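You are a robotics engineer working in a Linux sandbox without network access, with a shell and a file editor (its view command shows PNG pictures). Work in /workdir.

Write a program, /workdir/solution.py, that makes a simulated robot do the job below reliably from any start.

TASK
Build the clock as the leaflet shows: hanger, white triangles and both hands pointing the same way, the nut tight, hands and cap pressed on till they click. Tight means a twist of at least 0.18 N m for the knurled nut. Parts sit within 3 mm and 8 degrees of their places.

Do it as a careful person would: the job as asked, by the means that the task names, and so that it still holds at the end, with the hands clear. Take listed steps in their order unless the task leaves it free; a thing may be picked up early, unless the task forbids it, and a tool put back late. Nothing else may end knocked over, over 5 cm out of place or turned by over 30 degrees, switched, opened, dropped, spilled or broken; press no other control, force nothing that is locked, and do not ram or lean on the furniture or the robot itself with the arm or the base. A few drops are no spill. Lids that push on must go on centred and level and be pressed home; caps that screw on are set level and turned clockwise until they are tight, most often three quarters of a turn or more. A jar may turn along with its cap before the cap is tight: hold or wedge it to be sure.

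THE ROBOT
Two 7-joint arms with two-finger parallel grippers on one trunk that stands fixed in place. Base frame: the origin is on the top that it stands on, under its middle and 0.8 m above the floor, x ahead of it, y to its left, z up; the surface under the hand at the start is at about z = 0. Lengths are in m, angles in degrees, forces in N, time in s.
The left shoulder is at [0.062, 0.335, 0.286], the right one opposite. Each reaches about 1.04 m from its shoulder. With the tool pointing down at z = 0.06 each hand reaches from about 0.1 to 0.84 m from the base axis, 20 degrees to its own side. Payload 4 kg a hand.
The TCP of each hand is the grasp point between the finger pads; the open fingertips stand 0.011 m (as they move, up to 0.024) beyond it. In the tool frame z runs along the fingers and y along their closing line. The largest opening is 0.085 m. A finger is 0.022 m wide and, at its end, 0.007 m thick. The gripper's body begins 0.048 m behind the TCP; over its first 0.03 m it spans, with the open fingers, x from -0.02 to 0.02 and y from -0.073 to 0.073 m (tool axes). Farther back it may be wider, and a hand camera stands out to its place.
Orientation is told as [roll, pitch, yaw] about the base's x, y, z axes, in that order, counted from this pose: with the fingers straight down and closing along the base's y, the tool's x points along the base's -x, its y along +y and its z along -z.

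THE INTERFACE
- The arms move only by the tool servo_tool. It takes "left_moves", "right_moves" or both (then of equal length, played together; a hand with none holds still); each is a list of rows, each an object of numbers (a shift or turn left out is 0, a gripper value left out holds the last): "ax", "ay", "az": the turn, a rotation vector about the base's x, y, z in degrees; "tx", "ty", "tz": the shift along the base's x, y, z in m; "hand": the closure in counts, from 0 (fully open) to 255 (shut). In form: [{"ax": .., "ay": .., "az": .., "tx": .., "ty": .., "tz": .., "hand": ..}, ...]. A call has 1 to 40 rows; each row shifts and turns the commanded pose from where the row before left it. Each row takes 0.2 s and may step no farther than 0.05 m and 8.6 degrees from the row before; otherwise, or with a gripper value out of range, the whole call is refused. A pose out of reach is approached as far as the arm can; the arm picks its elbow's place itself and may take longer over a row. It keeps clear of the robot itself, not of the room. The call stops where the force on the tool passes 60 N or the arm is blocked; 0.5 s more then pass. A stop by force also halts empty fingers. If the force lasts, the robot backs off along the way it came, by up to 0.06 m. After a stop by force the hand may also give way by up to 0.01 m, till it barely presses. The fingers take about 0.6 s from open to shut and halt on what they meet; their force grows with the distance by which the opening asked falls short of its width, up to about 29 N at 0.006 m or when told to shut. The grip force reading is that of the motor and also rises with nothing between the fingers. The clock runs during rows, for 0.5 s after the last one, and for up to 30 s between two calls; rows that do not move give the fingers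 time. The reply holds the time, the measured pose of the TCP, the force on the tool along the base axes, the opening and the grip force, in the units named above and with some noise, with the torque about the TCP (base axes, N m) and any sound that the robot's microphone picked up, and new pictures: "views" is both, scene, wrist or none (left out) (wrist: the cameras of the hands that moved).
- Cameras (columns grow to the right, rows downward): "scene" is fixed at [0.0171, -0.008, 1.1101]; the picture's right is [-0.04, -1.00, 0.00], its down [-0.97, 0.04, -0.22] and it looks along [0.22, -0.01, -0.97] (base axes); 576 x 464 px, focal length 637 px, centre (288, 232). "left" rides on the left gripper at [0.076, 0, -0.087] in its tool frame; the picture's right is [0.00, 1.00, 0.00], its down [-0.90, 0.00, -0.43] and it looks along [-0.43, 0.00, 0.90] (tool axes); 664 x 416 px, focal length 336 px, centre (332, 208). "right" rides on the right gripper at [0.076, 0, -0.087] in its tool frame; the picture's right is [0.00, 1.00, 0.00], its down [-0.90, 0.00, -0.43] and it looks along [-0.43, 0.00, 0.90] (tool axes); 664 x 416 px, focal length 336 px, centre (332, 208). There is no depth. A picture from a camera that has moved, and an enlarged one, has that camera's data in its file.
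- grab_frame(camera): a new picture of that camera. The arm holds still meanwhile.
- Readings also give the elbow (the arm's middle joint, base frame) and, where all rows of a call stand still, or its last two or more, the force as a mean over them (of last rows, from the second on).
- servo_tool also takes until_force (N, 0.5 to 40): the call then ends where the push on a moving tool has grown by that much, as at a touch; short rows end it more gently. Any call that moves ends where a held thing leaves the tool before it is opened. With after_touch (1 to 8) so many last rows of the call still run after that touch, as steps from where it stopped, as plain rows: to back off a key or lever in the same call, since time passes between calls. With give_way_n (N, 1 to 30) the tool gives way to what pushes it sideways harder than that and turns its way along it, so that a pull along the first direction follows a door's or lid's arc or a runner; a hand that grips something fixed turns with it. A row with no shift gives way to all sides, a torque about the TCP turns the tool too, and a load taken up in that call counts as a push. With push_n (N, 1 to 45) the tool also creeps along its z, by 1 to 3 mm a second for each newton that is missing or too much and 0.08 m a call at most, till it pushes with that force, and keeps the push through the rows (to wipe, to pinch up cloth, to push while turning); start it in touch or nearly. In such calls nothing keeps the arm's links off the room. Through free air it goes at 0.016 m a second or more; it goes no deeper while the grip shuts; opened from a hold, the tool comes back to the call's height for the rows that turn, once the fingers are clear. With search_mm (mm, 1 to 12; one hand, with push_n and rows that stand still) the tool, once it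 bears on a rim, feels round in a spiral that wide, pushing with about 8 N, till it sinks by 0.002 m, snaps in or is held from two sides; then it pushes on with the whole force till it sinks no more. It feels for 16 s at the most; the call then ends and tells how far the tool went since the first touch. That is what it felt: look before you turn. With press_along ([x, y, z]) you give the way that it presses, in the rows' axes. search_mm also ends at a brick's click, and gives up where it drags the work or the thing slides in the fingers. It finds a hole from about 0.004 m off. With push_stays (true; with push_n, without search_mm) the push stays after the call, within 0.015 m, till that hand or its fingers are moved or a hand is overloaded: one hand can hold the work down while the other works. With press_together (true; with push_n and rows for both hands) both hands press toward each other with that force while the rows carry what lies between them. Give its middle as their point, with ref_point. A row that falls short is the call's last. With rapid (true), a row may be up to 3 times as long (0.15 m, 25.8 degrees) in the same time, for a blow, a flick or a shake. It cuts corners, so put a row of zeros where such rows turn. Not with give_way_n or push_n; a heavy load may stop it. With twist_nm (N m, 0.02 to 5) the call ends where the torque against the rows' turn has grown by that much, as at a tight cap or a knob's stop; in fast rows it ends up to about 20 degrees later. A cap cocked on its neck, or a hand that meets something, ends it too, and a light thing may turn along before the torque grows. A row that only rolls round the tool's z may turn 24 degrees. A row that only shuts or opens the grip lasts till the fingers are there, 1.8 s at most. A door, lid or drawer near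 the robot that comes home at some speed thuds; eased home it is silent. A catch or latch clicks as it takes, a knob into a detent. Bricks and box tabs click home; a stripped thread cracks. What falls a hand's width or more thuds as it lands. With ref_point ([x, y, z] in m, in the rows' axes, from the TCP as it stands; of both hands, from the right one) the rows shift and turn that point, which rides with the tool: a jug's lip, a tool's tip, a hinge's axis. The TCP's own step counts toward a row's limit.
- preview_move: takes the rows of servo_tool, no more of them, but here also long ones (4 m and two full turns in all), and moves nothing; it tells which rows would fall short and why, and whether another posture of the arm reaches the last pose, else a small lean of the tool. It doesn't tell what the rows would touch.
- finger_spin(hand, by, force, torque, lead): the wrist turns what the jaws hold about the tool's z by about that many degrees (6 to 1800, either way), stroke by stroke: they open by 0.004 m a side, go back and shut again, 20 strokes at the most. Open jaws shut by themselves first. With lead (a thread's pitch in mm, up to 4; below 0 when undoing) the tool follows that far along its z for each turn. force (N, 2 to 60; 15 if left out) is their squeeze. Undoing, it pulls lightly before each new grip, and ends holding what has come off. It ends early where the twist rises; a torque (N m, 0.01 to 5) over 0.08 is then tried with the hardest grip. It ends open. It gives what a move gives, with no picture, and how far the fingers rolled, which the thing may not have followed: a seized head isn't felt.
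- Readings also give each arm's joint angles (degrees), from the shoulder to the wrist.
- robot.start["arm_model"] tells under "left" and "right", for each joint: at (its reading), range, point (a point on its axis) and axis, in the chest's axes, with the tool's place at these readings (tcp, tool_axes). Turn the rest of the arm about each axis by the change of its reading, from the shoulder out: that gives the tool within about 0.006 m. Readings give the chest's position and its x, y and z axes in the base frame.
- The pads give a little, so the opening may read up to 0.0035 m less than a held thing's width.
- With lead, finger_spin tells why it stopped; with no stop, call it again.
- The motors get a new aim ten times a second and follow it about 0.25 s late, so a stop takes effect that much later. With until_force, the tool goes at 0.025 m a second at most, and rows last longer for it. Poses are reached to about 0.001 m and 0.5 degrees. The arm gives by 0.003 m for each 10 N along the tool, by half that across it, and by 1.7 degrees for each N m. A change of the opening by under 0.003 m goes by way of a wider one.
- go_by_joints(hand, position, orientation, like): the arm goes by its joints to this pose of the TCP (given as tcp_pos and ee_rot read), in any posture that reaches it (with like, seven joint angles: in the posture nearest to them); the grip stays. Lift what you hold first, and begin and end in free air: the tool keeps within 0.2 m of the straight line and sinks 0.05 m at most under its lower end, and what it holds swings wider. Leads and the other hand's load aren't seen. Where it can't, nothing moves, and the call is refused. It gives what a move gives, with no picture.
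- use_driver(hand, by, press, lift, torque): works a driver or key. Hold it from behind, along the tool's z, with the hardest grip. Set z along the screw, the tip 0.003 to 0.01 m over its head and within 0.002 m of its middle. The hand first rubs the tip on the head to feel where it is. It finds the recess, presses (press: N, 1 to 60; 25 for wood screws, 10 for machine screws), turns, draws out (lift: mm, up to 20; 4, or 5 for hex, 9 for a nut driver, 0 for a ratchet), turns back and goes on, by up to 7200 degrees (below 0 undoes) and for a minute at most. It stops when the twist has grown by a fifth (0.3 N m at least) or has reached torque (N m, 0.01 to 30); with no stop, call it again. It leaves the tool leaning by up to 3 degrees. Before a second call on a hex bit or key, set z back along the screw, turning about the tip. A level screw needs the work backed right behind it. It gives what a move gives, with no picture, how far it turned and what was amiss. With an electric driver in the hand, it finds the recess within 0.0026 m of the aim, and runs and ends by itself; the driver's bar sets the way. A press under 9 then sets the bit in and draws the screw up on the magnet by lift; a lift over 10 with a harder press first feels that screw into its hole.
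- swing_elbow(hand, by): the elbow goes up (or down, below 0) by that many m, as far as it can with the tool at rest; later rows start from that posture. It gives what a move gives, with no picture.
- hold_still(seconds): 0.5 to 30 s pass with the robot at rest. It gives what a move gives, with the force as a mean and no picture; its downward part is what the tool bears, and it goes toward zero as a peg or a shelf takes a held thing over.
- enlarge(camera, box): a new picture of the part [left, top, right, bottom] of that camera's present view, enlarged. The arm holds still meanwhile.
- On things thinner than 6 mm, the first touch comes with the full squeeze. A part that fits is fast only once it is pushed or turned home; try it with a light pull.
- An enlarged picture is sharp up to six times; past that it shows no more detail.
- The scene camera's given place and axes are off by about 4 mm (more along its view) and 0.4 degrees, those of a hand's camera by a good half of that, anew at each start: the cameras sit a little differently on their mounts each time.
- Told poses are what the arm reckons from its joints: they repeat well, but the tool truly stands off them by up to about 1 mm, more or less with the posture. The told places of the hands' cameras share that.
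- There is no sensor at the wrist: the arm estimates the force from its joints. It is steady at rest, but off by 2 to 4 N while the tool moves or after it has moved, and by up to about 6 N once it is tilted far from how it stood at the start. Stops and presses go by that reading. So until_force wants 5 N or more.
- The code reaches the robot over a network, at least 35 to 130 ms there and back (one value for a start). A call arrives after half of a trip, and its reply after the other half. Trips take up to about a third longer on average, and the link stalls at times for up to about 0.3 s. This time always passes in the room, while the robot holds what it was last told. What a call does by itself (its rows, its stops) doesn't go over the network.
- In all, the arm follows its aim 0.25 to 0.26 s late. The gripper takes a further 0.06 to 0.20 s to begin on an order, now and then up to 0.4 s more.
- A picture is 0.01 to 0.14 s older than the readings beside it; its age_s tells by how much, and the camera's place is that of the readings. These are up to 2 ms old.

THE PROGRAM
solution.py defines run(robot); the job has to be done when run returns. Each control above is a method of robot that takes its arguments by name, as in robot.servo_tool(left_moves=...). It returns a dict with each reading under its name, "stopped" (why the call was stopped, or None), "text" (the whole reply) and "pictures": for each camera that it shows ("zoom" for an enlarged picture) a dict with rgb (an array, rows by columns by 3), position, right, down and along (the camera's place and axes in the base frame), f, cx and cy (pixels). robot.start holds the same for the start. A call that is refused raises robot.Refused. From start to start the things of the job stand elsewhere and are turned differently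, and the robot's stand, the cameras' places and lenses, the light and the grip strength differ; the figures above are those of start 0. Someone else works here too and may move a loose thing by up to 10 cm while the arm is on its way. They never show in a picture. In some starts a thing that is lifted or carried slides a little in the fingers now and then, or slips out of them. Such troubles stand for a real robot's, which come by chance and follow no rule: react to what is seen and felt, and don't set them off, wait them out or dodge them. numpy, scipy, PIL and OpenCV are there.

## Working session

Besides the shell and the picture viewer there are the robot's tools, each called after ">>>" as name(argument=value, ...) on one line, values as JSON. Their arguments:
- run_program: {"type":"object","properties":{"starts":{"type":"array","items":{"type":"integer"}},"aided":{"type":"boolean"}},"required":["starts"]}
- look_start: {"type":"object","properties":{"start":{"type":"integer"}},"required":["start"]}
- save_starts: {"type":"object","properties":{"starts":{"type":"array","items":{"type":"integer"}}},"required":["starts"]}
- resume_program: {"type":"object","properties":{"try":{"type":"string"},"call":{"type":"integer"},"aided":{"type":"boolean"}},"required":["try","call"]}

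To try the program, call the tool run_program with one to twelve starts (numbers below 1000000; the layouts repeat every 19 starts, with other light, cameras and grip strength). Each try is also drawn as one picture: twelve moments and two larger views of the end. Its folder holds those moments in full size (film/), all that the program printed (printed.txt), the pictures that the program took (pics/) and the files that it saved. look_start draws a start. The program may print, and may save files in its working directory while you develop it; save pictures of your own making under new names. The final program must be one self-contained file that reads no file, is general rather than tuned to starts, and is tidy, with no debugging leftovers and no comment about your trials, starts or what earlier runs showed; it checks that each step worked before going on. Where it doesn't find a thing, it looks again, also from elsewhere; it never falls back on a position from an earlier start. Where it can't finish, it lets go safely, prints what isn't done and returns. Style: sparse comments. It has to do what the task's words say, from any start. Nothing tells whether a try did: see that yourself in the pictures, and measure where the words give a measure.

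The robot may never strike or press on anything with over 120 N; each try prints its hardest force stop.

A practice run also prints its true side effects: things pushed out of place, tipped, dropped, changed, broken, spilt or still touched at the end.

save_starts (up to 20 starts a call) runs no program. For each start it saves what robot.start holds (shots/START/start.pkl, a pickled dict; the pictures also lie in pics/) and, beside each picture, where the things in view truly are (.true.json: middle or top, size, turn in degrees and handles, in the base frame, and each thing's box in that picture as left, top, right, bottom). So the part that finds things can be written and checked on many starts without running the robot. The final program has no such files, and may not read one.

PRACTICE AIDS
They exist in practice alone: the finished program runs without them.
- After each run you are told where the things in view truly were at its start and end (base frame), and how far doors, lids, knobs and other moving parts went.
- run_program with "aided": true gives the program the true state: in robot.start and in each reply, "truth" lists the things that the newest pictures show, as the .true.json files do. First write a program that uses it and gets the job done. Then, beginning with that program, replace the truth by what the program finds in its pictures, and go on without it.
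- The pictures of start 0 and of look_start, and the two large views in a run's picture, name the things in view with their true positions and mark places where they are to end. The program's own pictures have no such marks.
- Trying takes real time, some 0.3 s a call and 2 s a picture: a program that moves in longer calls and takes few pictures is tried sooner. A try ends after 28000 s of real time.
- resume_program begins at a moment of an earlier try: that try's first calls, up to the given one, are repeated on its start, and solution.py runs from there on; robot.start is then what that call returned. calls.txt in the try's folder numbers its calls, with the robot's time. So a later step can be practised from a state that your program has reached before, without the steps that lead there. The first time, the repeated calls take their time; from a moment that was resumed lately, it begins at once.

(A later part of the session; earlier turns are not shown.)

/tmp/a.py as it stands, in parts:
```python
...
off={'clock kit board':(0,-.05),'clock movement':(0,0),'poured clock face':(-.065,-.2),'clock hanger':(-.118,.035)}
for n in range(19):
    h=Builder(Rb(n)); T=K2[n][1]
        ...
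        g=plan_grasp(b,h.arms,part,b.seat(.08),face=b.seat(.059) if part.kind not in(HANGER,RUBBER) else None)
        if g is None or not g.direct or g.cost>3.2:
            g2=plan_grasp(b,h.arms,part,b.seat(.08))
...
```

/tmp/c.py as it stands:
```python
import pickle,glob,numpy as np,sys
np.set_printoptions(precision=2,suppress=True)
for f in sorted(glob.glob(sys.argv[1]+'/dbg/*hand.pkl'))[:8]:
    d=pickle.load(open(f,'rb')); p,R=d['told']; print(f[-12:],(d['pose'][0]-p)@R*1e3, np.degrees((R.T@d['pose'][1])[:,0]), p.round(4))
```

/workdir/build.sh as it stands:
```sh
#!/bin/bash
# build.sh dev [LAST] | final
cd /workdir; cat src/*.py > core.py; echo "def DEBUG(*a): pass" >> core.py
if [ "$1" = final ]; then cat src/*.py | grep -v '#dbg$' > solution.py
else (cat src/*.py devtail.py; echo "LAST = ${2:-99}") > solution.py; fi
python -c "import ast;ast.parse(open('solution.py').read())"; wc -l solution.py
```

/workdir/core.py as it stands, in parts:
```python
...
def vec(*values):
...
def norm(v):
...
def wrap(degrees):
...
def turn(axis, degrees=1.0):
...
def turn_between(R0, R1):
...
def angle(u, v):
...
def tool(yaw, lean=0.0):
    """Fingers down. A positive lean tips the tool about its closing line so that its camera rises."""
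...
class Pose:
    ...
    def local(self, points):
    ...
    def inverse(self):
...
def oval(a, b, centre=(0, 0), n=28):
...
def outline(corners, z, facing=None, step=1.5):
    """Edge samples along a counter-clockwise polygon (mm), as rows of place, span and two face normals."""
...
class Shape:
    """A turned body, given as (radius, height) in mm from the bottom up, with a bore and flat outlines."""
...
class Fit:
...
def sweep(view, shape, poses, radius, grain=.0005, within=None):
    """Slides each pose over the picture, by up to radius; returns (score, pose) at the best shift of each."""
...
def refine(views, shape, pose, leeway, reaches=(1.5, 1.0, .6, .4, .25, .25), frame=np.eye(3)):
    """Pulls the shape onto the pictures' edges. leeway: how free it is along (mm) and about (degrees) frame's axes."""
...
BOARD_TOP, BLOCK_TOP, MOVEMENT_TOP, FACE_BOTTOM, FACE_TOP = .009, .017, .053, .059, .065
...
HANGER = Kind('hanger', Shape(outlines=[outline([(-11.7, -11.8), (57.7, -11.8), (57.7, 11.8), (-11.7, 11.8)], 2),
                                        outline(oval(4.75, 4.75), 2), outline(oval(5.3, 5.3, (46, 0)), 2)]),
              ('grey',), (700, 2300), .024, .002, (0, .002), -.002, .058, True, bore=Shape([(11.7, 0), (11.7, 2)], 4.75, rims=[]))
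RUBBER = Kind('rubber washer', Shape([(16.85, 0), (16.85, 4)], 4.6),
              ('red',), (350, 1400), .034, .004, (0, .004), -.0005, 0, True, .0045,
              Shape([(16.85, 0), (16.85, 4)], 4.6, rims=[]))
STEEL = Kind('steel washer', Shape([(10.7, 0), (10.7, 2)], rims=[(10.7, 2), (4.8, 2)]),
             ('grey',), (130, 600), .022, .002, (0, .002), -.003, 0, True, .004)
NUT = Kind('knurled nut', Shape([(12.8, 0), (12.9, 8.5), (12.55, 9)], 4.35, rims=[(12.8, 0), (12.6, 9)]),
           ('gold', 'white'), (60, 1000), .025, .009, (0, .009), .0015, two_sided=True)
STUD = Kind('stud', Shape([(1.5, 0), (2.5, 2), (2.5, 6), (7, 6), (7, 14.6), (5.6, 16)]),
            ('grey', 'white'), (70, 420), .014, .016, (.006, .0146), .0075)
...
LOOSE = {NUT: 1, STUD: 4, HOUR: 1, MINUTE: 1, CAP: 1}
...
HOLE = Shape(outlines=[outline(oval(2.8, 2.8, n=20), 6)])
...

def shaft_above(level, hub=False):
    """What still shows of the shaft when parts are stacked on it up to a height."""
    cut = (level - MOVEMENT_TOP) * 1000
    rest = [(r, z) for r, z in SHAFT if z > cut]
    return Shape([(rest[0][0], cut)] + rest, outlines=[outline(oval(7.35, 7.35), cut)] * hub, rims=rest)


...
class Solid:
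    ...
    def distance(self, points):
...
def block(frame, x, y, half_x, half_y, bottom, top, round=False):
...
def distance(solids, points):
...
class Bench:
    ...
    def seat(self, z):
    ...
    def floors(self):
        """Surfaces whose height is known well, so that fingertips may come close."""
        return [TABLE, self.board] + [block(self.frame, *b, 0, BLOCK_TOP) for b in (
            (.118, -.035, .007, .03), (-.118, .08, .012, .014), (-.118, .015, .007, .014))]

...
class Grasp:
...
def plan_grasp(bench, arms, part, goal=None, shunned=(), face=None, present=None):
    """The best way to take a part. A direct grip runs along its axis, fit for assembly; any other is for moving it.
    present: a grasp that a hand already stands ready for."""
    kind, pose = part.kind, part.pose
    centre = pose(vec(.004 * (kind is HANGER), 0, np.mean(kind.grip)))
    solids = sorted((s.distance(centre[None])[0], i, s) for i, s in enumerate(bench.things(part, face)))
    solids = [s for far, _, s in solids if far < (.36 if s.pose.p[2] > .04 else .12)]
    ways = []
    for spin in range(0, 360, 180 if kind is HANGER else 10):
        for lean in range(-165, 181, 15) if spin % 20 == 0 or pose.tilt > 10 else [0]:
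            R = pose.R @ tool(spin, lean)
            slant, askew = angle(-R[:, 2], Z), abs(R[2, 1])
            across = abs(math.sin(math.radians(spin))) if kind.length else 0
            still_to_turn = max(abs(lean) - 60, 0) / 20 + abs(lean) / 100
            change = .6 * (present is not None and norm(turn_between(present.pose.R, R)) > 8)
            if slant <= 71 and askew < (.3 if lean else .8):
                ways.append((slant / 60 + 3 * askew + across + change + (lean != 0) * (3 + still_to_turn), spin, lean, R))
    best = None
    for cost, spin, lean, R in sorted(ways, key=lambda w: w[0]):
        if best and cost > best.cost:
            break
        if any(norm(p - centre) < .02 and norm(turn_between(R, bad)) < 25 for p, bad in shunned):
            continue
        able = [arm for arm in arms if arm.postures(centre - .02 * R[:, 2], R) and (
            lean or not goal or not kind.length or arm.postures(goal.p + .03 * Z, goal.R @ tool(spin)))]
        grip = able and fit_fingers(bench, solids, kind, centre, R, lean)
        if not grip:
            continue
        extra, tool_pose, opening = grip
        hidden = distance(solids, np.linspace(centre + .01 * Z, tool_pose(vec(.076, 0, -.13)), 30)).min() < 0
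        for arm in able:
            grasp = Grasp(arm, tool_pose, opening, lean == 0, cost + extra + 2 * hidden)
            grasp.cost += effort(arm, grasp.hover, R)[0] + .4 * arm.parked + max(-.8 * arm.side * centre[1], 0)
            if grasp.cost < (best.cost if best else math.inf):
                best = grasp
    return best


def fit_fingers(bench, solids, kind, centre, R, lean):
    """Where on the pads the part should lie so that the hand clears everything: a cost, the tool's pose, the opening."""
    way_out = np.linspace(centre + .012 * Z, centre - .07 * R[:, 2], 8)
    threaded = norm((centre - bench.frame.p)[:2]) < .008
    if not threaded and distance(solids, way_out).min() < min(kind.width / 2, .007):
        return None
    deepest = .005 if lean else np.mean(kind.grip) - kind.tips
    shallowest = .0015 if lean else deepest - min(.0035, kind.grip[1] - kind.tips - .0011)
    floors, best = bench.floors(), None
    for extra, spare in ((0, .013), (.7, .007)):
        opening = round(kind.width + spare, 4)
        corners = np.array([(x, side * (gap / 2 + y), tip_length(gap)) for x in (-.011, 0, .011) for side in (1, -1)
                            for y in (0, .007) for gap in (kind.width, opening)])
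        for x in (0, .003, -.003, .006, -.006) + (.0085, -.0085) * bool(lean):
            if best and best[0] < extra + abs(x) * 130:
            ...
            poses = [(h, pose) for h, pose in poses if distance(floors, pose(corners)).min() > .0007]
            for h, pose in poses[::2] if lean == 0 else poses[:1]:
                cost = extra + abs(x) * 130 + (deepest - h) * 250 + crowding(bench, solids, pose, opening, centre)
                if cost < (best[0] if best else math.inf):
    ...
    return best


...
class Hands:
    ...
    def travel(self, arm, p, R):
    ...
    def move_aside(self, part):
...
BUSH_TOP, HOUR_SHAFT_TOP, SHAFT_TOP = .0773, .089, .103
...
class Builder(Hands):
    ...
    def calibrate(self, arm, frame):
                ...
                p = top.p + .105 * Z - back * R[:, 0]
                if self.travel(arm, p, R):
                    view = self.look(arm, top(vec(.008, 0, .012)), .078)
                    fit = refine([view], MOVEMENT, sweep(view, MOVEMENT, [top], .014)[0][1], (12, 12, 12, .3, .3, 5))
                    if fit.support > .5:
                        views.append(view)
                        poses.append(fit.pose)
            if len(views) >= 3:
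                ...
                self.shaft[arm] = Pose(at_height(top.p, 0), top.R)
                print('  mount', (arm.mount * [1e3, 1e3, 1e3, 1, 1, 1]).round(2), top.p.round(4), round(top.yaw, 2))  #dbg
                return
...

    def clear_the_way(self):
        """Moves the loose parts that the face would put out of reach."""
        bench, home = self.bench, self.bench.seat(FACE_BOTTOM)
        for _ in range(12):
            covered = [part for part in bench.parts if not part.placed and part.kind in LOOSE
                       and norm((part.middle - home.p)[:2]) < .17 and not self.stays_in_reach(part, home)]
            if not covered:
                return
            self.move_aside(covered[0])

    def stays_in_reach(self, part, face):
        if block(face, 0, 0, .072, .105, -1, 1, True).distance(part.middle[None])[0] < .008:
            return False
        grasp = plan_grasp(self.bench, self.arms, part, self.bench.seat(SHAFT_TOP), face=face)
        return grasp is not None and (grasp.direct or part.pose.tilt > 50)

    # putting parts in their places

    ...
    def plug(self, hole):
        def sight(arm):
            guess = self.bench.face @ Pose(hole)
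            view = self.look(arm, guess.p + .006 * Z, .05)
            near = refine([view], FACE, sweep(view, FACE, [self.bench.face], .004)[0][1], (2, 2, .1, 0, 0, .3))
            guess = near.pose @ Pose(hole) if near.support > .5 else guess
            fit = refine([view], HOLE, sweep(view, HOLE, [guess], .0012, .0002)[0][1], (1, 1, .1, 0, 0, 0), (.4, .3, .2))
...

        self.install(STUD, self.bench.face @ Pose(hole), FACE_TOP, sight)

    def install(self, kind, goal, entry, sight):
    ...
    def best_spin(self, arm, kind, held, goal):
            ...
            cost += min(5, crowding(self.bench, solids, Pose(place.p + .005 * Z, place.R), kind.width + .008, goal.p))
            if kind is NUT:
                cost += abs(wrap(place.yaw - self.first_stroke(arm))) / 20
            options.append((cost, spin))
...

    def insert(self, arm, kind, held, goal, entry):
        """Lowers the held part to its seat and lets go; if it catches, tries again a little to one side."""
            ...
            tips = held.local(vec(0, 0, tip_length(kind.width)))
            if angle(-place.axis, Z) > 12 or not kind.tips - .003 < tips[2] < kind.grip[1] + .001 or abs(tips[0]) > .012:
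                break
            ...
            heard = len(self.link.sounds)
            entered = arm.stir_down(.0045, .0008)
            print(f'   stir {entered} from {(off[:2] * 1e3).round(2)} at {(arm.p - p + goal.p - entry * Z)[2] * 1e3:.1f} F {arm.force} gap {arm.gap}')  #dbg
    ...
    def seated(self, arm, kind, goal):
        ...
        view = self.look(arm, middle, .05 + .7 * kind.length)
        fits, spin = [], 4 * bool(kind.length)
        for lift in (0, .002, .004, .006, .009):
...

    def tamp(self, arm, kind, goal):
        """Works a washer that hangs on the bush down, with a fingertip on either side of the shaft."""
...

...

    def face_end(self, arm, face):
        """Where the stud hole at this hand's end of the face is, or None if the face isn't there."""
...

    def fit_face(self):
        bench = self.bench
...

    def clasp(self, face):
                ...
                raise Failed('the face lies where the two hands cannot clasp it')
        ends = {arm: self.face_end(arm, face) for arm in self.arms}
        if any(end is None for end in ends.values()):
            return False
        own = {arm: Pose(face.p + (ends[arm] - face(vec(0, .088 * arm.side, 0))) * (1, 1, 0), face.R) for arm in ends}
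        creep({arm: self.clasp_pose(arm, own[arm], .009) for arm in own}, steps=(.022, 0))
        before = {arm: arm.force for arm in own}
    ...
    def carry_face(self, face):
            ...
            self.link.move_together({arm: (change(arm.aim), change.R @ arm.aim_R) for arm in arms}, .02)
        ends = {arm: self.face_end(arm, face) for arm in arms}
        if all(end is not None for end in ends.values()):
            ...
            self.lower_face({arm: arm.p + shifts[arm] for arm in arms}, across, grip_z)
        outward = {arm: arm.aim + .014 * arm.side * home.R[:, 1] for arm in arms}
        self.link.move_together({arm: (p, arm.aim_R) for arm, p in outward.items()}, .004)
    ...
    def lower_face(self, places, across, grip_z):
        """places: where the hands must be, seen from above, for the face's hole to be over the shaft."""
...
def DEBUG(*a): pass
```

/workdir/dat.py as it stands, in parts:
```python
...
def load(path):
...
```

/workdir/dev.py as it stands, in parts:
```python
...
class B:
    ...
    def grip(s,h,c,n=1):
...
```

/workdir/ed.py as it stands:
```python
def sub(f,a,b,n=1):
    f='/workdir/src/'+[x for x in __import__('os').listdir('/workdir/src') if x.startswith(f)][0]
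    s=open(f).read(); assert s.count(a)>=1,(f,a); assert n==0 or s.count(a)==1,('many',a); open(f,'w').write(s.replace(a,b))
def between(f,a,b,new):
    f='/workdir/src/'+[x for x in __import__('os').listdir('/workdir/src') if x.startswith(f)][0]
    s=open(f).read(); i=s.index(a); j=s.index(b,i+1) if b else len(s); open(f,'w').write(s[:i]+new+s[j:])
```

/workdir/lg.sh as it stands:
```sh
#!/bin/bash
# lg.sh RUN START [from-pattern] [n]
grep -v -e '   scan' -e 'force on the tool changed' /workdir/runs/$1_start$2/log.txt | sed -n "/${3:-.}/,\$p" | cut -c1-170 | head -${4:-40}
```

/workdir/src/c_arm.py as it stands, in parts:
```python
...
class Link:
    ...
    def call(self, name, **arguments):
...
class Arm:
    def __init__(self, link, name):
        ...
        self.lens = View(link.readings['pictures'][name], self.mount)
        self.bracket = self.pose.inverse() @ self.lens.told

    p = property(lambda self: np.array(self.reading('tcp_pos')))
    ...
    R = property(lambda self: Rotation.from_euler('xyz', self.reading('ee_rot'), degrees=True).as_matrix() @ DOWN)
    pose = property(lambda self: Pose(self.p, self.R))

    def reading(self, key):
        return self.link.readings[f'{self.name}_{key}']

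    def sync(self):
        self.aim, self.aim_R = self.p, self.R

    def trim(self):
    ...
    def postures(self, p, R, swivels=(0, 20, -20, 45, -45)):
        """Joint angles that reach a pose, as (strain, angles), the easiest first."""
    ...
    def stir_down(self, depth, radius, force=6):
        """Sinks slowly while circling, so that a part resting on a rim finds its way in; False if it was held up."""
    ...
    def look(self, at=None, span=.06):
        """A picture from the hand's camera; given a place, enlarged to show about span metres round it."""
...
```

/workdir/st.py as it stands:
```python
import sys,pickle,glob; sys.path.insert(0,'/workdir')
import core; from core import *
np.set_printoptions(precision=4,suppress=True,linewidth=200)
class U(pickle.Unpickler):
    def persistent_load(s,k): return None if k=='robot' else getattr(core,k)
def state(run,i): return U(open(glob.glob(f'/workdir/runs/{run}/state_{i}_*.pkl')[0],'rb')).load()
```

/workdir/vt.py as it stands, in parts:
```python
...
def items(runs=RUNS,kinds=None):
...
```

```bash
cd /workdir; cat > /tmp/b.py <<'E'
import sys; sys.path.insert(0,'/workdir')
from st import *
class Rb:
    def __init__(s,n): s.start=pickle.load(open(f'shots/{n}/start.pkl','rb'))
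for n in (0,5,6,10,12):
    h=Builder(Rb(n))
    for a in h.arms: print(n,a.name,a.bracket.p*1e3,a.bracket.R[:,2],a.bracket.R[:,0],a.reading('ee_rot'))
print(h.link.readings['pictures']['left']['position'],h.link.readings['pictures']['left']['right'])
h=state('023_start5',1); print([a.bracket.p*1e3 for a in h.arms],[a.mount*[1e3,1e3,1e3,1,1,1] for a in h.arms])
E
python /tmp/b.py; python /tmp/c.py runs/023_start5 | head -4; grep mount runs/023*/log.txt runs/020*/log.txt; D=runs/023_start5/dbg; ls $D/*.jpg | head -12 | xargs -n1 basename | tr '\n' ' '; python mont.py v/m.png 2 0.9 $D/004_shaft.jpg $D/005_hand.jpg $D/006_hand.jpg $D/008_seated.jpg $(ls runs/023_start10/dbg/*_end.jpg | sed -n '1p;3p')
```

```text
0 left [ 75.7496  -0.3    -86.2323] [-0.4292 -0.0006  0.9033] [-0.0014  1.      0.    ] [0.0, -0.1, 0.0]
0 right [ 74.4519  -0.4    -86.9702] [-0.4302 -0.0003  0.9028] [-0.0016  1.     -0.0005] [0.0, 0.1, 0.0]
5 left [ 75.9489  -0.2    -86.6327] [-0.4281 -0.0001  0.9036] [-0.0004  1.     -0.0001] [0.0, -0.1, 0.0]
5 right [ 74.9974  -1.2262 -87.3048] [-0.4287 -0.0004  0.9034] [-0.0001  1.      0.0005] [0.2, 0.0, -0.1]
6 left [ 75.5  -0.3 -86.7] [-0.4302  0.0016  0.9028] [ 0.0004  1.     -0.0016] [0.0, 0.0, 0.0]
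6 right [ 75.1013   0.6689 -87.    ] [-0.4309  0.0014  0.9024] [-0.0002  1.     -0.0016] [0.0, 0.0, -0.1]
10 left [ 75.3488   0.1196 -86.7316] [-0.429   0.001   0.9034] [ 0.0002  1.     -0.001 ] [0.1, -0.1, -0.1]
10 right [ 75.5      1.1482 -87.0021] [-0.429   0.0016  0.9033] [-0.0018  1.     -0.0025] [-0.1, 0.0, 0.0]
12 left [ 75.1495   0.1174 -86.6316] [-0.43    0.0009  0.9029] [-0.0012  1.     -0.0015] [-0.1, -0.1, -0.1]
12 right [ 76.2491   0.7187 -87.1321] [-0.4297  0.0006  0.903 ] [-0.0004  1.     -0.0009] [0.1, -0.1, -0.1]
[0.2919 0.0799 0.4141] [ 0.0029  1.     -0.0002]
[array([ 75.9489,  -0.2   , -86.6327]), array([ 74.9974,  -1.2262, -87.3048])] [array([ 2.4924, -2.8508,  0.9823,  0.1121,  0.0641,  0.1409]), array([ 2.1035, -0.0857, -2.7932,  0.1218,  0.2209, -0.2245])]
003_hand.pkl [  0.25  19.31 129.03] [ 0.36 51.68 24.74] [ 0.45 -0.19  0.22]
005_hand.pkl [ -0.02  19.91 133.  ] [-0.16 52.61 22.67] [ 0.31 -0.03  0.23]
006_hand.pkl [  0.11  19.95 133.63] [ 0.   52.61 22.67] [ 0.26 -0.06  0.2 ]
007_hand.pkl [  0.18  19.99 133.73] [ 0.08 52.62 22.67] [ 0.26 -0.06  0.2 ]
runs/023_start10/log.txt:  mount [ 0.43 -1.67 -5.83  0.05  0.21  0.08] [0.3353 0.0405 0.053 ] -0.0
runs/023_start10/log.txt:  mount [-1.92  1.66 -1.31  0.05 -0.03 -0.06] [0.3341 0.0404 0.053 ] -0.0
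runs/023_start12/log.txt:  mount [-0.6   1.5  -3.27  0.06 -0.12 -0.05] [ 0.3349 -0.0607  0.053 ] -0.21
runs/023_start12/log.txt:  mount [ 0.53  0.62 -2.14  0.13 -0.05  0.13] [ 0.3343 -0.0589  0.053 ] 0.06
runs/023_start5/log.txt:  mount [ 2.49 -2.85  0.98  0.11  0.06  0.14] [ 0.3345 -0.0602  0.053 ] -0.1
runs/023_start5/log.txt:  mount [ 2.1  -0.09 -2.79  0.12  0.22 -0.22] [ 0.3351 -0.0607  0.053 ] 0.14
runs/023_start6/log.txt:  mount [-1.45 -1.83 -4.4   0.13 -0.11  0.13] [ 0.3352 -0.0098  0.053 ] -0.09
runs/023_start6/log.txt:  mount [ 0.6  -0.54  1.49  0.    0.01 -0.06] [ 0.3359 -0.0089  0.053 ] -0.04
runs/020_start10/log.txt:  mount [ 0.45 -1.7  -5.85  0.04  0.19  0.11] [0.3353 0.0404 0.053 ] -0.03
runs/020_start10/log.txt:  mount [-1.9   1.67 -1.41  0.05  0.01 -0.14] [0.3341 0.0403 0.053 ] 0.09
runs/020_start12/log.txt:  mount [-0.59  1.56 -3.26  0.06 -0.12 -0.07] [ 0.3349 -0.0608  0.053 ] -0.19
runs/020_start12/log.txt:  mount [ 0.4   0.7  -2.48  0.11  0.02  0.02] [ 0.3343 -0.0587  0.053 ] 0.22
runs/020_start5/log.txt:  mount [ 2.5  -2.97  0.73  0.06  0.17 -0.1 ] [ 0.3346 -0.0602  0.053 ] 0.15
runs/020_start5/log.txt:  mount [ 2.44 -0.08 -2.71  0.14  0.11  0.  ] [ 0.335  -0.0609  0.053 ] -0.12
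runs/020_start6/log.txt:  mount [-1.42 -1.83 -4.19  0.13 -0.07  0.04] [ 0.335  -0.0098  0.053 ] 0.02
runs/020_start6/log.txt:  mount [ 0.62 -0.4   1.72  0.04 -0.02  0.01] [ 0.3358 -0.0091  0.053 ] -0.09
001_spot.jpg 002_spot.jpg 003_hand.jpg 004_shaft.jpg 005_hand.jpg 006_hand.jpg 007_hand.jpg 008_seated.jpg 009_spot.jpg 010_spot.jpg 011_spot.jpg 012_spot.jpg 
```

View /workdir/v/m.png

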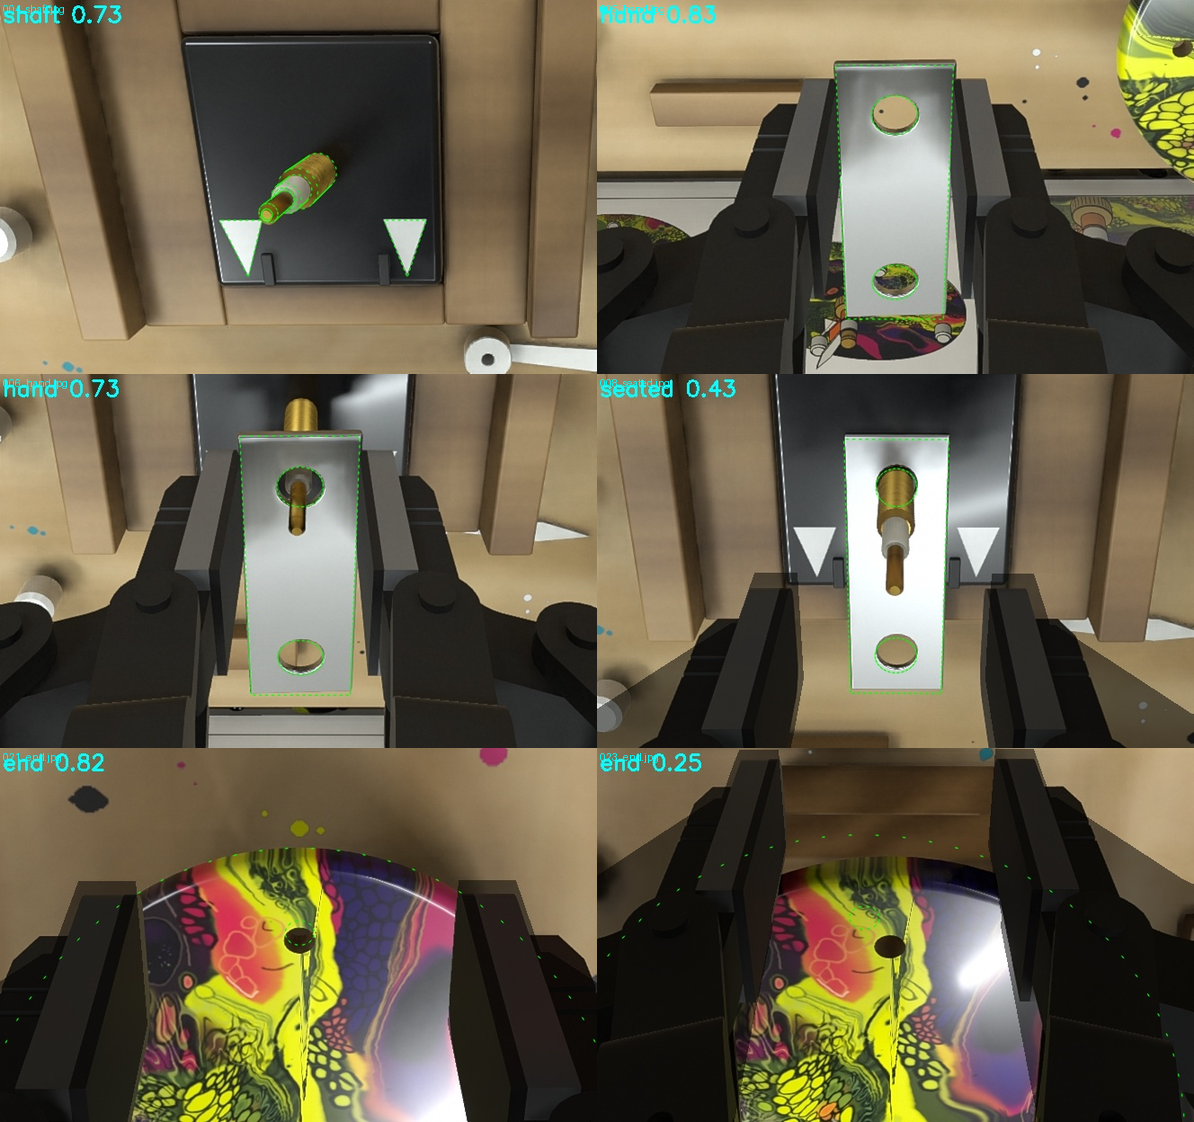

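```bash
cd /workdir; grep -A4 -m2 'stir True' runs/023_start5/log.txt | cut -c1-140; grep -h -B3 'short 17.3' runs/023*/log.txt | cut -c1-140; grep -c . runs/023_start5/calls.txt; sed -n '38,62p' runs/023_start5/calls.txt | tr '\n' ';'
```

```text
   stir True from [0.2  0.05] at -2.9 F [0.2 0.3 0.8] gap 0.024
   stop servo_tool stopped in row 3 (right hand): the force on the tool changed by as much as was asked; the commanded pose now l
   stop servo_tool stopped in row 3 (right hand): the force on the tool changed by as much as was asked; the commanded pose now l
   insert (0, 0) short 21.4 rise 0.0 off [-0.1  -0.05] F [-0.5  0.2  0.1] gap 0.024 []
   bore [-0.3 -1.2 24.9] s0.73
--
   stir True from [0.09 0.27] at -3.4 F [1.4 1.6 2. ] gap 0.024
   stop servo_tool stopped in row 3 (right hand): the force on the tool changed by as much as was asked; the commanded pose now l
   stop servo_tool stopped in row 3 (right hand): the force on the tool changed by as much as was asked; the commanded pose now l
   insert (1, 0) short 20.8 rise 0.0 off [ 1.09 -0.03] F [-1.2 -1.4 -0.9] gap 0.024 []
   bore [-0.4 -1.1 25. ] s0.73
   stir True from [0.32 0.4 ] at -3.9 F [-0.3 -1.4 -0.1] gap 0.0316
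   stop servo_tool stopped in row 3 (right hand): the force on the tool changed by as much as was asked; the commanded pose now l
   stop servo_tool stopped in row 3 (right hand): the force on the tool changed by as much as was asked; the commanded pose now l
   insert (0, 0) short 17.3 rise 0.0 off [0.62 0.2 ] F [-0.2 -1.   1.2] gap 0.0316 []
246
38 66.4 s grab_frame;39 75.2 s servo_tool;40 75.3 s grab_frame;41 76.5 s hold_still;42 77.7 s servo_tool;43 81.3 s servo_tool;44 81.4 s enlarge;45 82.6 s servo_tool;46 82.7 s preview_move;47 83.9 s servo_tool;48 84.0 s enlarge;49 85.2 s servo_tool;50 87.0 s servo_tool;51 88.7 s servo_tool;52 89.9 s servo_tool;53 91.3 s servo_tool;54 91.4 s enlarge;55 100.2 s servo_tool;56 100.3 s enlarge;57 100.5 s enlarge;58 101.8 s servo_tool;59 102.8 s servo_tool;60 103.8 s servo_tool;61 104.8 s servo_tool;62 105.8 s servo_tool;
```

```bash
cd /workdir; python mont.py v/m.png 2 1.0 $(ls runs/023_start10/dbg/*_end.jpg) $(ls runs/023_start12/dbg/*_end.jpg | tail -2); ./lg.sh 023 12 'DONE clear' 20
```

```text
DONE clearing round the movement 192.5 385 cpu 11
  face [0.4005 0.1392 0.0587] yaw -0.23 s0.91
   end left [-0.17  1.79 -0.01] s0.77
   end right [-0.55  0.03  0.  ] s0.76
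   squeeze 0.003 3.4 [array([-1.8,  4. ,  1.2]), array([-0.1, -2.9,  1.3])]
   squeeze 0.004 5.2 [array([-2.2,  5.9,  1.5]), array([-0.3, -4.5,  1.3])]
   squeeze 0.005 6.5 [array([-2. ,  7.1,  1.8]), array([-0.4, -5.9,  1.4])]
   squeeze 0.006 8.5 [array([-1.3,  9.4,  1.6]), array([ 0.9, -7.6,  2.2])]
   end left [-2.83  8.44  0.01] s0.19
   end right [-0.58 -0.03 -0.  ] s0.77
  face [ 0.3353 -0.0594  0.0589] yaw 0.48 s0.91
DONE face 253.7 488 cpu 11
  grasp steel washer left cost 1.9 direct True slant 0 yaw -50 open 0.035 p [ 0.2169 -0.0453  0.0412]
   spot steel washer [ 0.2169 -0.0458  0.017 ] s0.66 t0
  grasp steel washer left cost 1.1 direct True slant 0 yaw -50 open 0.035 p [ 0.2169 -0.0458  0.0377]
   spot steel washer [ 0.217  -0.0454  0.017 ] s0.68 t0
   gripped gap 0.0272 force 37.6 at [-0.0008 -0.0003 -0.0007]
  grasp steel washer left cost 1.8 direct True slant 0 yaw -50 open 0.035 p [ 0.217  -0.0454  0.0412]
   spot steel washer [ 0.2168 -0.0464  0.017 ] s0.66 t0
  grasp steel washer left cost 1.2 direct True slant 0 yaw -50 open 0.035 p [ 0.2168 -0.0464  0.0377]
```

View /workdir/v/m.png

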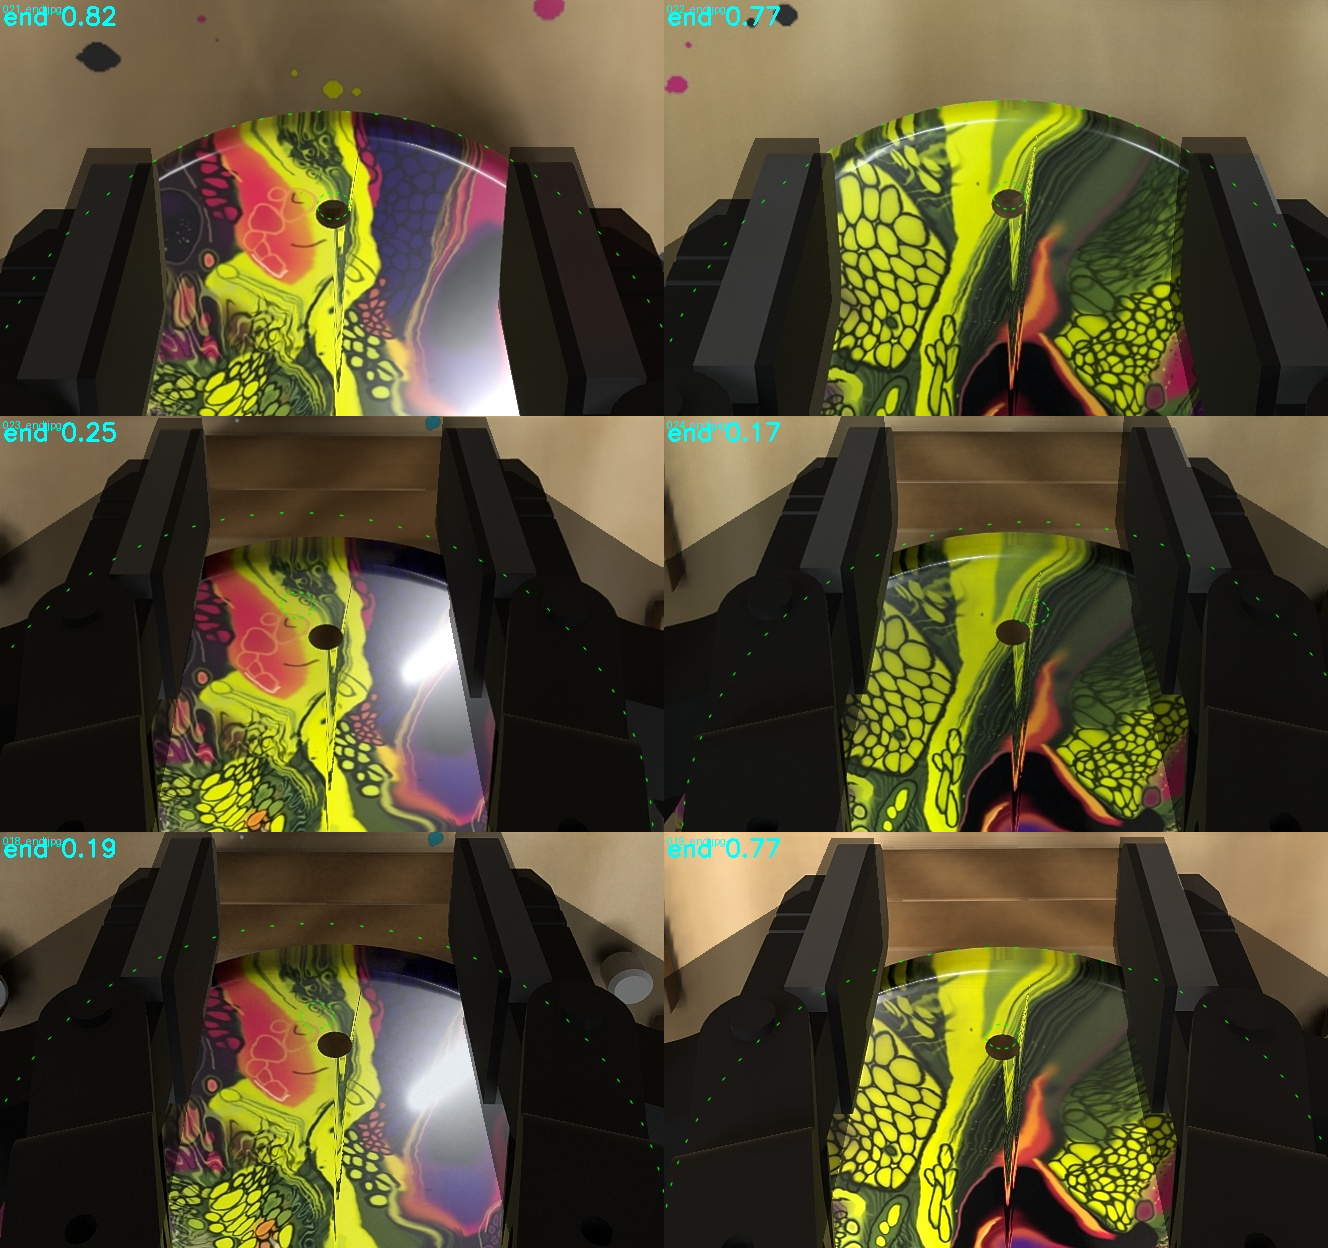

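```bash
cd /workdir; python - <<'E'
from ed import *
sub('b_kit','''def shaft_above(''','''def face_patch(hole):
    """The stud hole and the nearest stretch of the face's rim, with the hole as origin."""
    rim = outline(oval(72, 105, -1000 * hole[:2], 320), 4)
    return Shape(outlines=[rim[np.linalg.norm(rim[:, :2], axis=1) < .028], HOLE.lines, HOLE.lines])


def shaft_above(''')
sub('c_arm','''        self.bracket = self.pose.inverse() @ self.lens.told
''','''        self.brackets = [self.pose.inverse() @ self.lens.told]
''')
sub('c_arm','''    pose = property(lambda self: Pose(self.p, self.R))
''','''    pose = property(lambda self: Pose(self.p, self.R))

    @property
    def bracket(self):
        """The camera's told pose in the tool's axes. The first sample is taken before the arm has come to rest."""
        samples = self.brackets[1:] or self.brackets
        return Pose(np.mean([b.p for b in samples], 0), Rotation.from_matrix([b.R for b in samples]).mean().as_matrix())
''')
sub('f_job','''                if self.travel(arm, p, R):
                    view = self.look(arm, top(vec(.008, 0, .012)), .078)
''','''                if self.travel(arm, p, R):
                    self.link.call('hold_still', seconds=1)
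                    at_rest = arm.pose
                    view = self.look(arm, top(vec(.008, 0, .012)), .078)
                    arm.brackets.append(at_rest.inverse() @ view.told)
''')
sub('f_job',"top.p.round(4), round(top.yaw, 2))","top.p.round(4), round(top.yaw, 2), [(b.p * 1e3).round(1) for b in arm.brackets])")
between('f_job','''            guess = self.bench.face @ Pose(hole)''','''        self.install(STUD''','''            guess = self.bench.face @ Pose(hole)
            return self.see_hole(arm, self.bench.face, hole) or guess

''')
between('f_job','''    def face_end(''','''    def fit_face(''','''    def see_hole(self, arm, face, hole):
        """The pose of one of the face's stud holes, or None if it isn't near where it should be."""
        guess, patch = face @ Pose(hole), face_patch(hole)
        view = self.look(arm, guess.p + .006 * Z, .055)
        near = refine([view], patch, sweep(view, patch, [guess], .008, .0004)[0][1], (2, 2, .1, 0, 0, .5))
        fit = refine([view], HOLE, near.pose, (1, 1, .1, 0, 0, 0), (.5, .4, .3, .2))
        print(f'   hole {arm.name} {((near.pose.p - guess.p) * 1e3).round(2)} s{near.support:.2f} {((fit.pose.p - near.pose.p) * 1e3).round(2)} s{fit.support:.2f}')  #dbg
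        DEBUG('hole', view, patch, Fit(fit.pose, fit.support))  #dbg
        return None if near.support < .45 else fit.pose if fit.support > .6 else near.pose

''')
sub('f_job','''        ends = {arm: self.face_end(arm, face) for arm in self.arms}
        if any(end is None for end in ends.values()):
            return False
        own = {arm: Pose(face.p + (ends[arm] - face(vec(0, .088 * arm.side, 0))) * (1, 1, 0), face.R) for arm in ends}
''','''        ends = {arm: self.see_hole(arm, face, .088 * arm.side * Y) for arm in self.arms}
        if not all(ends.values()):
            return False
        own = {arm: Pose(face.p + (end.p - face(.088 * arm.side * Y)) * (1, 1, 0), face.R) for arm, end in ends.items()}
''')
between('f_job','''        ends = {arm: self.face_end(arm, face) for arm in arms}''','''        outward = ''','''        across, shifts = home.R[:, 1], {}
        for arm in arms:
            end = self.see_hole(arm, face, .088 * arm.side * Y) or face @ Pose(.088 * arm.side * Y)
            shifts[arm] = (self.shaft[arm].p + .088 * arm.side * across - end.p) * (1, 1, 0)
        common = np.mean([shift @ across for shift in shifts.values()])
        shifts = {arm: shift + across * (common - shift @ across) for arm, shift in shifts.items()}
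        print('   shifts', [(s * 1e3).round(2) for s in shifts.values()])  #dbg
        self.lower_face({arm: arm.p + shifts[arm] for arm in arms}, across, grip_z)
''')
# stir range
sub('f_job',"entered = arm.stir_down(.0045, .0008)","entered = arm.stir_down(.0068 if kind in (HANGER, RUBBER, STEEL) else .0045, .0008)")
sub('f_job',"""                if kind is NUT:
                    self.spin_nut""","""                if kind is NUT and angle(-place.axis, Z) < 3:
                    self.spin_nut""")
sub('f_job',"angle(-place.axis, Z) > 12 or","angle(-place.axis, Z) > 16 or")
between('f_job',"        fits, spin = [], 4 * bool(kind.length)","    def tamp(",'''        fits, spin, play = [], 4 * bool(kind.length), .9 if kind.height < .005 else .4
        for lift in (0, .004, .008, .012, .02):
            poses = [Pose(goal.p + lift * Z, goal.R @ turn(Z, a)) for a in range(-2 * spin, 2 * spin + 1, 2)]
            fits.append(refine([view], kind.shape, sweep(view, kind.shape, poses, play / 1000, .0003)[0][1],
                               (play, play, .3, .3, .3, spin), (1, .8, .6, .4, .25, .25)))
        fit = max(fits, key=lambda f: f.support + .08 * (f is fits[0]))
        off, askew = goal.local(fit.pose.p), wrap(fit.pose.yaw - goal.yaw)
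        print(f'  seated {kind.name} off {(off * 1e3).round(1)} yaw {askew:.1f} tilt {fit.pose.tilt:.1f}', np.round([f.support for f in fits], 2))  #dbg
        DEBUG('seated', view, kind.shape, fit)  #dbg
        return fit.pose if fit is fits[0] and fit.support > .4 and norm(off) < .003 and abs(askew) < 6 else None

''')
# planner
between('d_bench',"    ways = []\n    for spin in range(0, 360, 180 if","    best = None\n    for cost, spin","""    ways = []
    for spin in range(0, 360, 180 if kind is HANGER else 10):
        leans = range(-165, 181, 15) if spin % 20 == 0 or pose.tilt > 10 else ()
        for lean, roll in [(a, b) for a in (0, 9, -9) for b in (0, 5, -5)] + [(a, 0) for a in leans if a]:
            R = pose.R @ tool(spin, lean) @ turn(X, roll)
            slant, askew = angle(-R[:, 2], Z), abs(R[2, 1])
            cost = slant / 60 + 3 * askew + abs(math.sin(math.radians(spin))) * bool(kind.length)
            cost += abs(lean) / 12 if abs(lean) < 10 else 4 + max(abs(lean) - 60, 0) / 20 + abs(lean) / 100
            cost += abs(roll) / 8 + .6 * (present is not None and norm(turn_between(present.pose.R, R)) > 4)
            if slant <= 71 and askew < (.8 if abs(lean) < 10 else .3):
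                ways.append((cost, spin, abs(lean) < 10, R))
""")
sub('d_bench',"for cost, spin, lean, R in sorted(ways","for cost, spin, direct, R in sorted(ways")
sub('d_bench',"            lean or not goal or","            not (direct and goal and kind.length) or")
sub('d_bench'," not kind.length or arm.postures(goal"," arm.postures(goal")
sub('d_bench',"fit_fingers(bench, solids, kind, centre, R, lean)\n","fit_fingers(bench, solids, kind, centre, R, direct)\n")
sub('d_bench',"Grasp(arm, tool_pose, opening, lean == 0,","Grasp(arm, tool_pose, opening, direct,")
sub('d_bench',"def fit_fingers(bench, solids, kind, centre, R, lean):","def fit_fingers(bench, solids, kind, centre, R, direct):")
sub('d_bench','''    deepest = .005 if lean else np.mean(kind.grip) - kind.tips
    shallowest = .0015 if lean else deepest - min(.0035, kind.grip[1] - kind.tips - .0011)
''','''    deepest = np.mean(kind.grip) - kind.tips if direct else .005
    shallowest = deepest - min(.0035, kind.grip[1] - kind.tips - .0011) if direct else .0015
''')
sub('d_bench',"for x in (-.011, 0, .011) for side in (1, -1)\n                            for y in (0, .007)","for x in np.linspace(-.011, .011, 9)\n                            for side in (1, -1) for y in (0, .007)")
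sub('d_bench',"(.0085, -.0085) * bool(lean)","(.0085, -.0085) * (not direct)")
sub('d_bench',"poses[::2] if lean == 0 else poses[:1]","poses[::2] if direct else poses[:1]")
sub('d_bench',"(deepest - h) * 250","(deepest - h) * (900 if kind is STEEL else 250)")
sub('d_bench',"(-.118, .015, .007, .014))]","(-.118, .015, .007, .013))]")
E
./build.sh dev 8; sed -i 's/for n in range(19):/for n in map(int,sys.argv[1:]):/; s/g.cost>3.2/g.cost>3.2 or part.kind is STEEL/' /tmp/a.py; time python /tmp/a.py 4 6 11 18 5 | cut -c1-250
```

```text
1888 solution.py
4 [ 0.285 -0.01 ] 10 16.5 steel(0.17, 0.01):r3.1/5|r0.5/0 stud(0.29, 0.09):l10.2/30|l2.3/0
6 [ 0.335 -0.01 ] 11 16.1 steel(0.22, 0.01):l3.2/5|l0.5/0 stud(0.35, 0.09):None|l4.5/5
11 [ 0.335 -0.16 ] 11 22.5 steel(0.22, -0.15):l3.2/5|l0.6/0 stud(0.35, -0.08):None|l5.3/5 hour (0.32, -0.04):r3.3/9|r1.3/0 cap(0.42, -0.15):l5.5/9|l0.6/0
18 [ 0.335 -0.11 ] 10 12.4 steel(0.22, -0.09):l3.2/5|l0.6/0 stud(0.34, -0.03):None|l3.4/0
5 [ 0.335 -0.06 ] 11 16.6 steel(0.22, -0.04):l3.1/5|l0.5/0 stud(0.36, -0.16):r6.2/45|l0.5/0 minut(0.4, -0.02):None|l2.6/0 cap(0.3, 0.04):r5.0/9|l0.5/0
real	1m25.028s
user	1m24.023s
sys	0m0.123s
```

```bash
cd /workdir; python - <<'E'
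from ed import *
between('f_job','''        grasp = plan_grasp(self.bench, self.arms, part, self.bench.seat(SHAFT_TOP), face=face)''','''    # putting parts''','''        now, later = (plan_grasp(self.bench, self.arms, part, face=pose) for pose in (self.bench.face, face))
        return now is None or later is not None and later.cost < now.cost + 2

''')
sub('f_job',"norm((part.middle - home.p)[:2]) < .17 and not","rim.distance(part.middle[None])[0] < .06 and not")
sub('f_job','''        bench, home = self.bench, self.bench.seat(FACE_BOTTOM)
        for _ in range(12):
            covered = [part for part in bench.parts if not part.placed and part.kind in LOOSE
                       and rim.distance(part.middle[None])[0] < .06 and not self.stays_in_reach(part, home)]
            if not covered:
                return
            self.move_aside(covered[0])

    def stays_in_reach(self, part, face):
        if block(face, 0, 0, .072, .105, -1, 1, True).distance(part.middle[None])[0] < .008:
            return False
''','''        home = self.bench.seat(FACE_BOTTOM)
        for _ in range(12):
            covered = next((part for part in self.bench.parts if not part.placed and part.kind in LOOSE
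                            and not self.stays_in_reach(part, home)), None)
            if covered is None:
                return
            self.move_aside(covered)

    def stays_in_reach(self, part, face):
        beside = block(face, 0, 0, .072, .105, -1, 1, True).distance(part.middle[None])[0]
        if not .012 < beside < .06:
            return beside > .012
''')
E
./build.sh dev 99
```

```text
1889 solution.py
```

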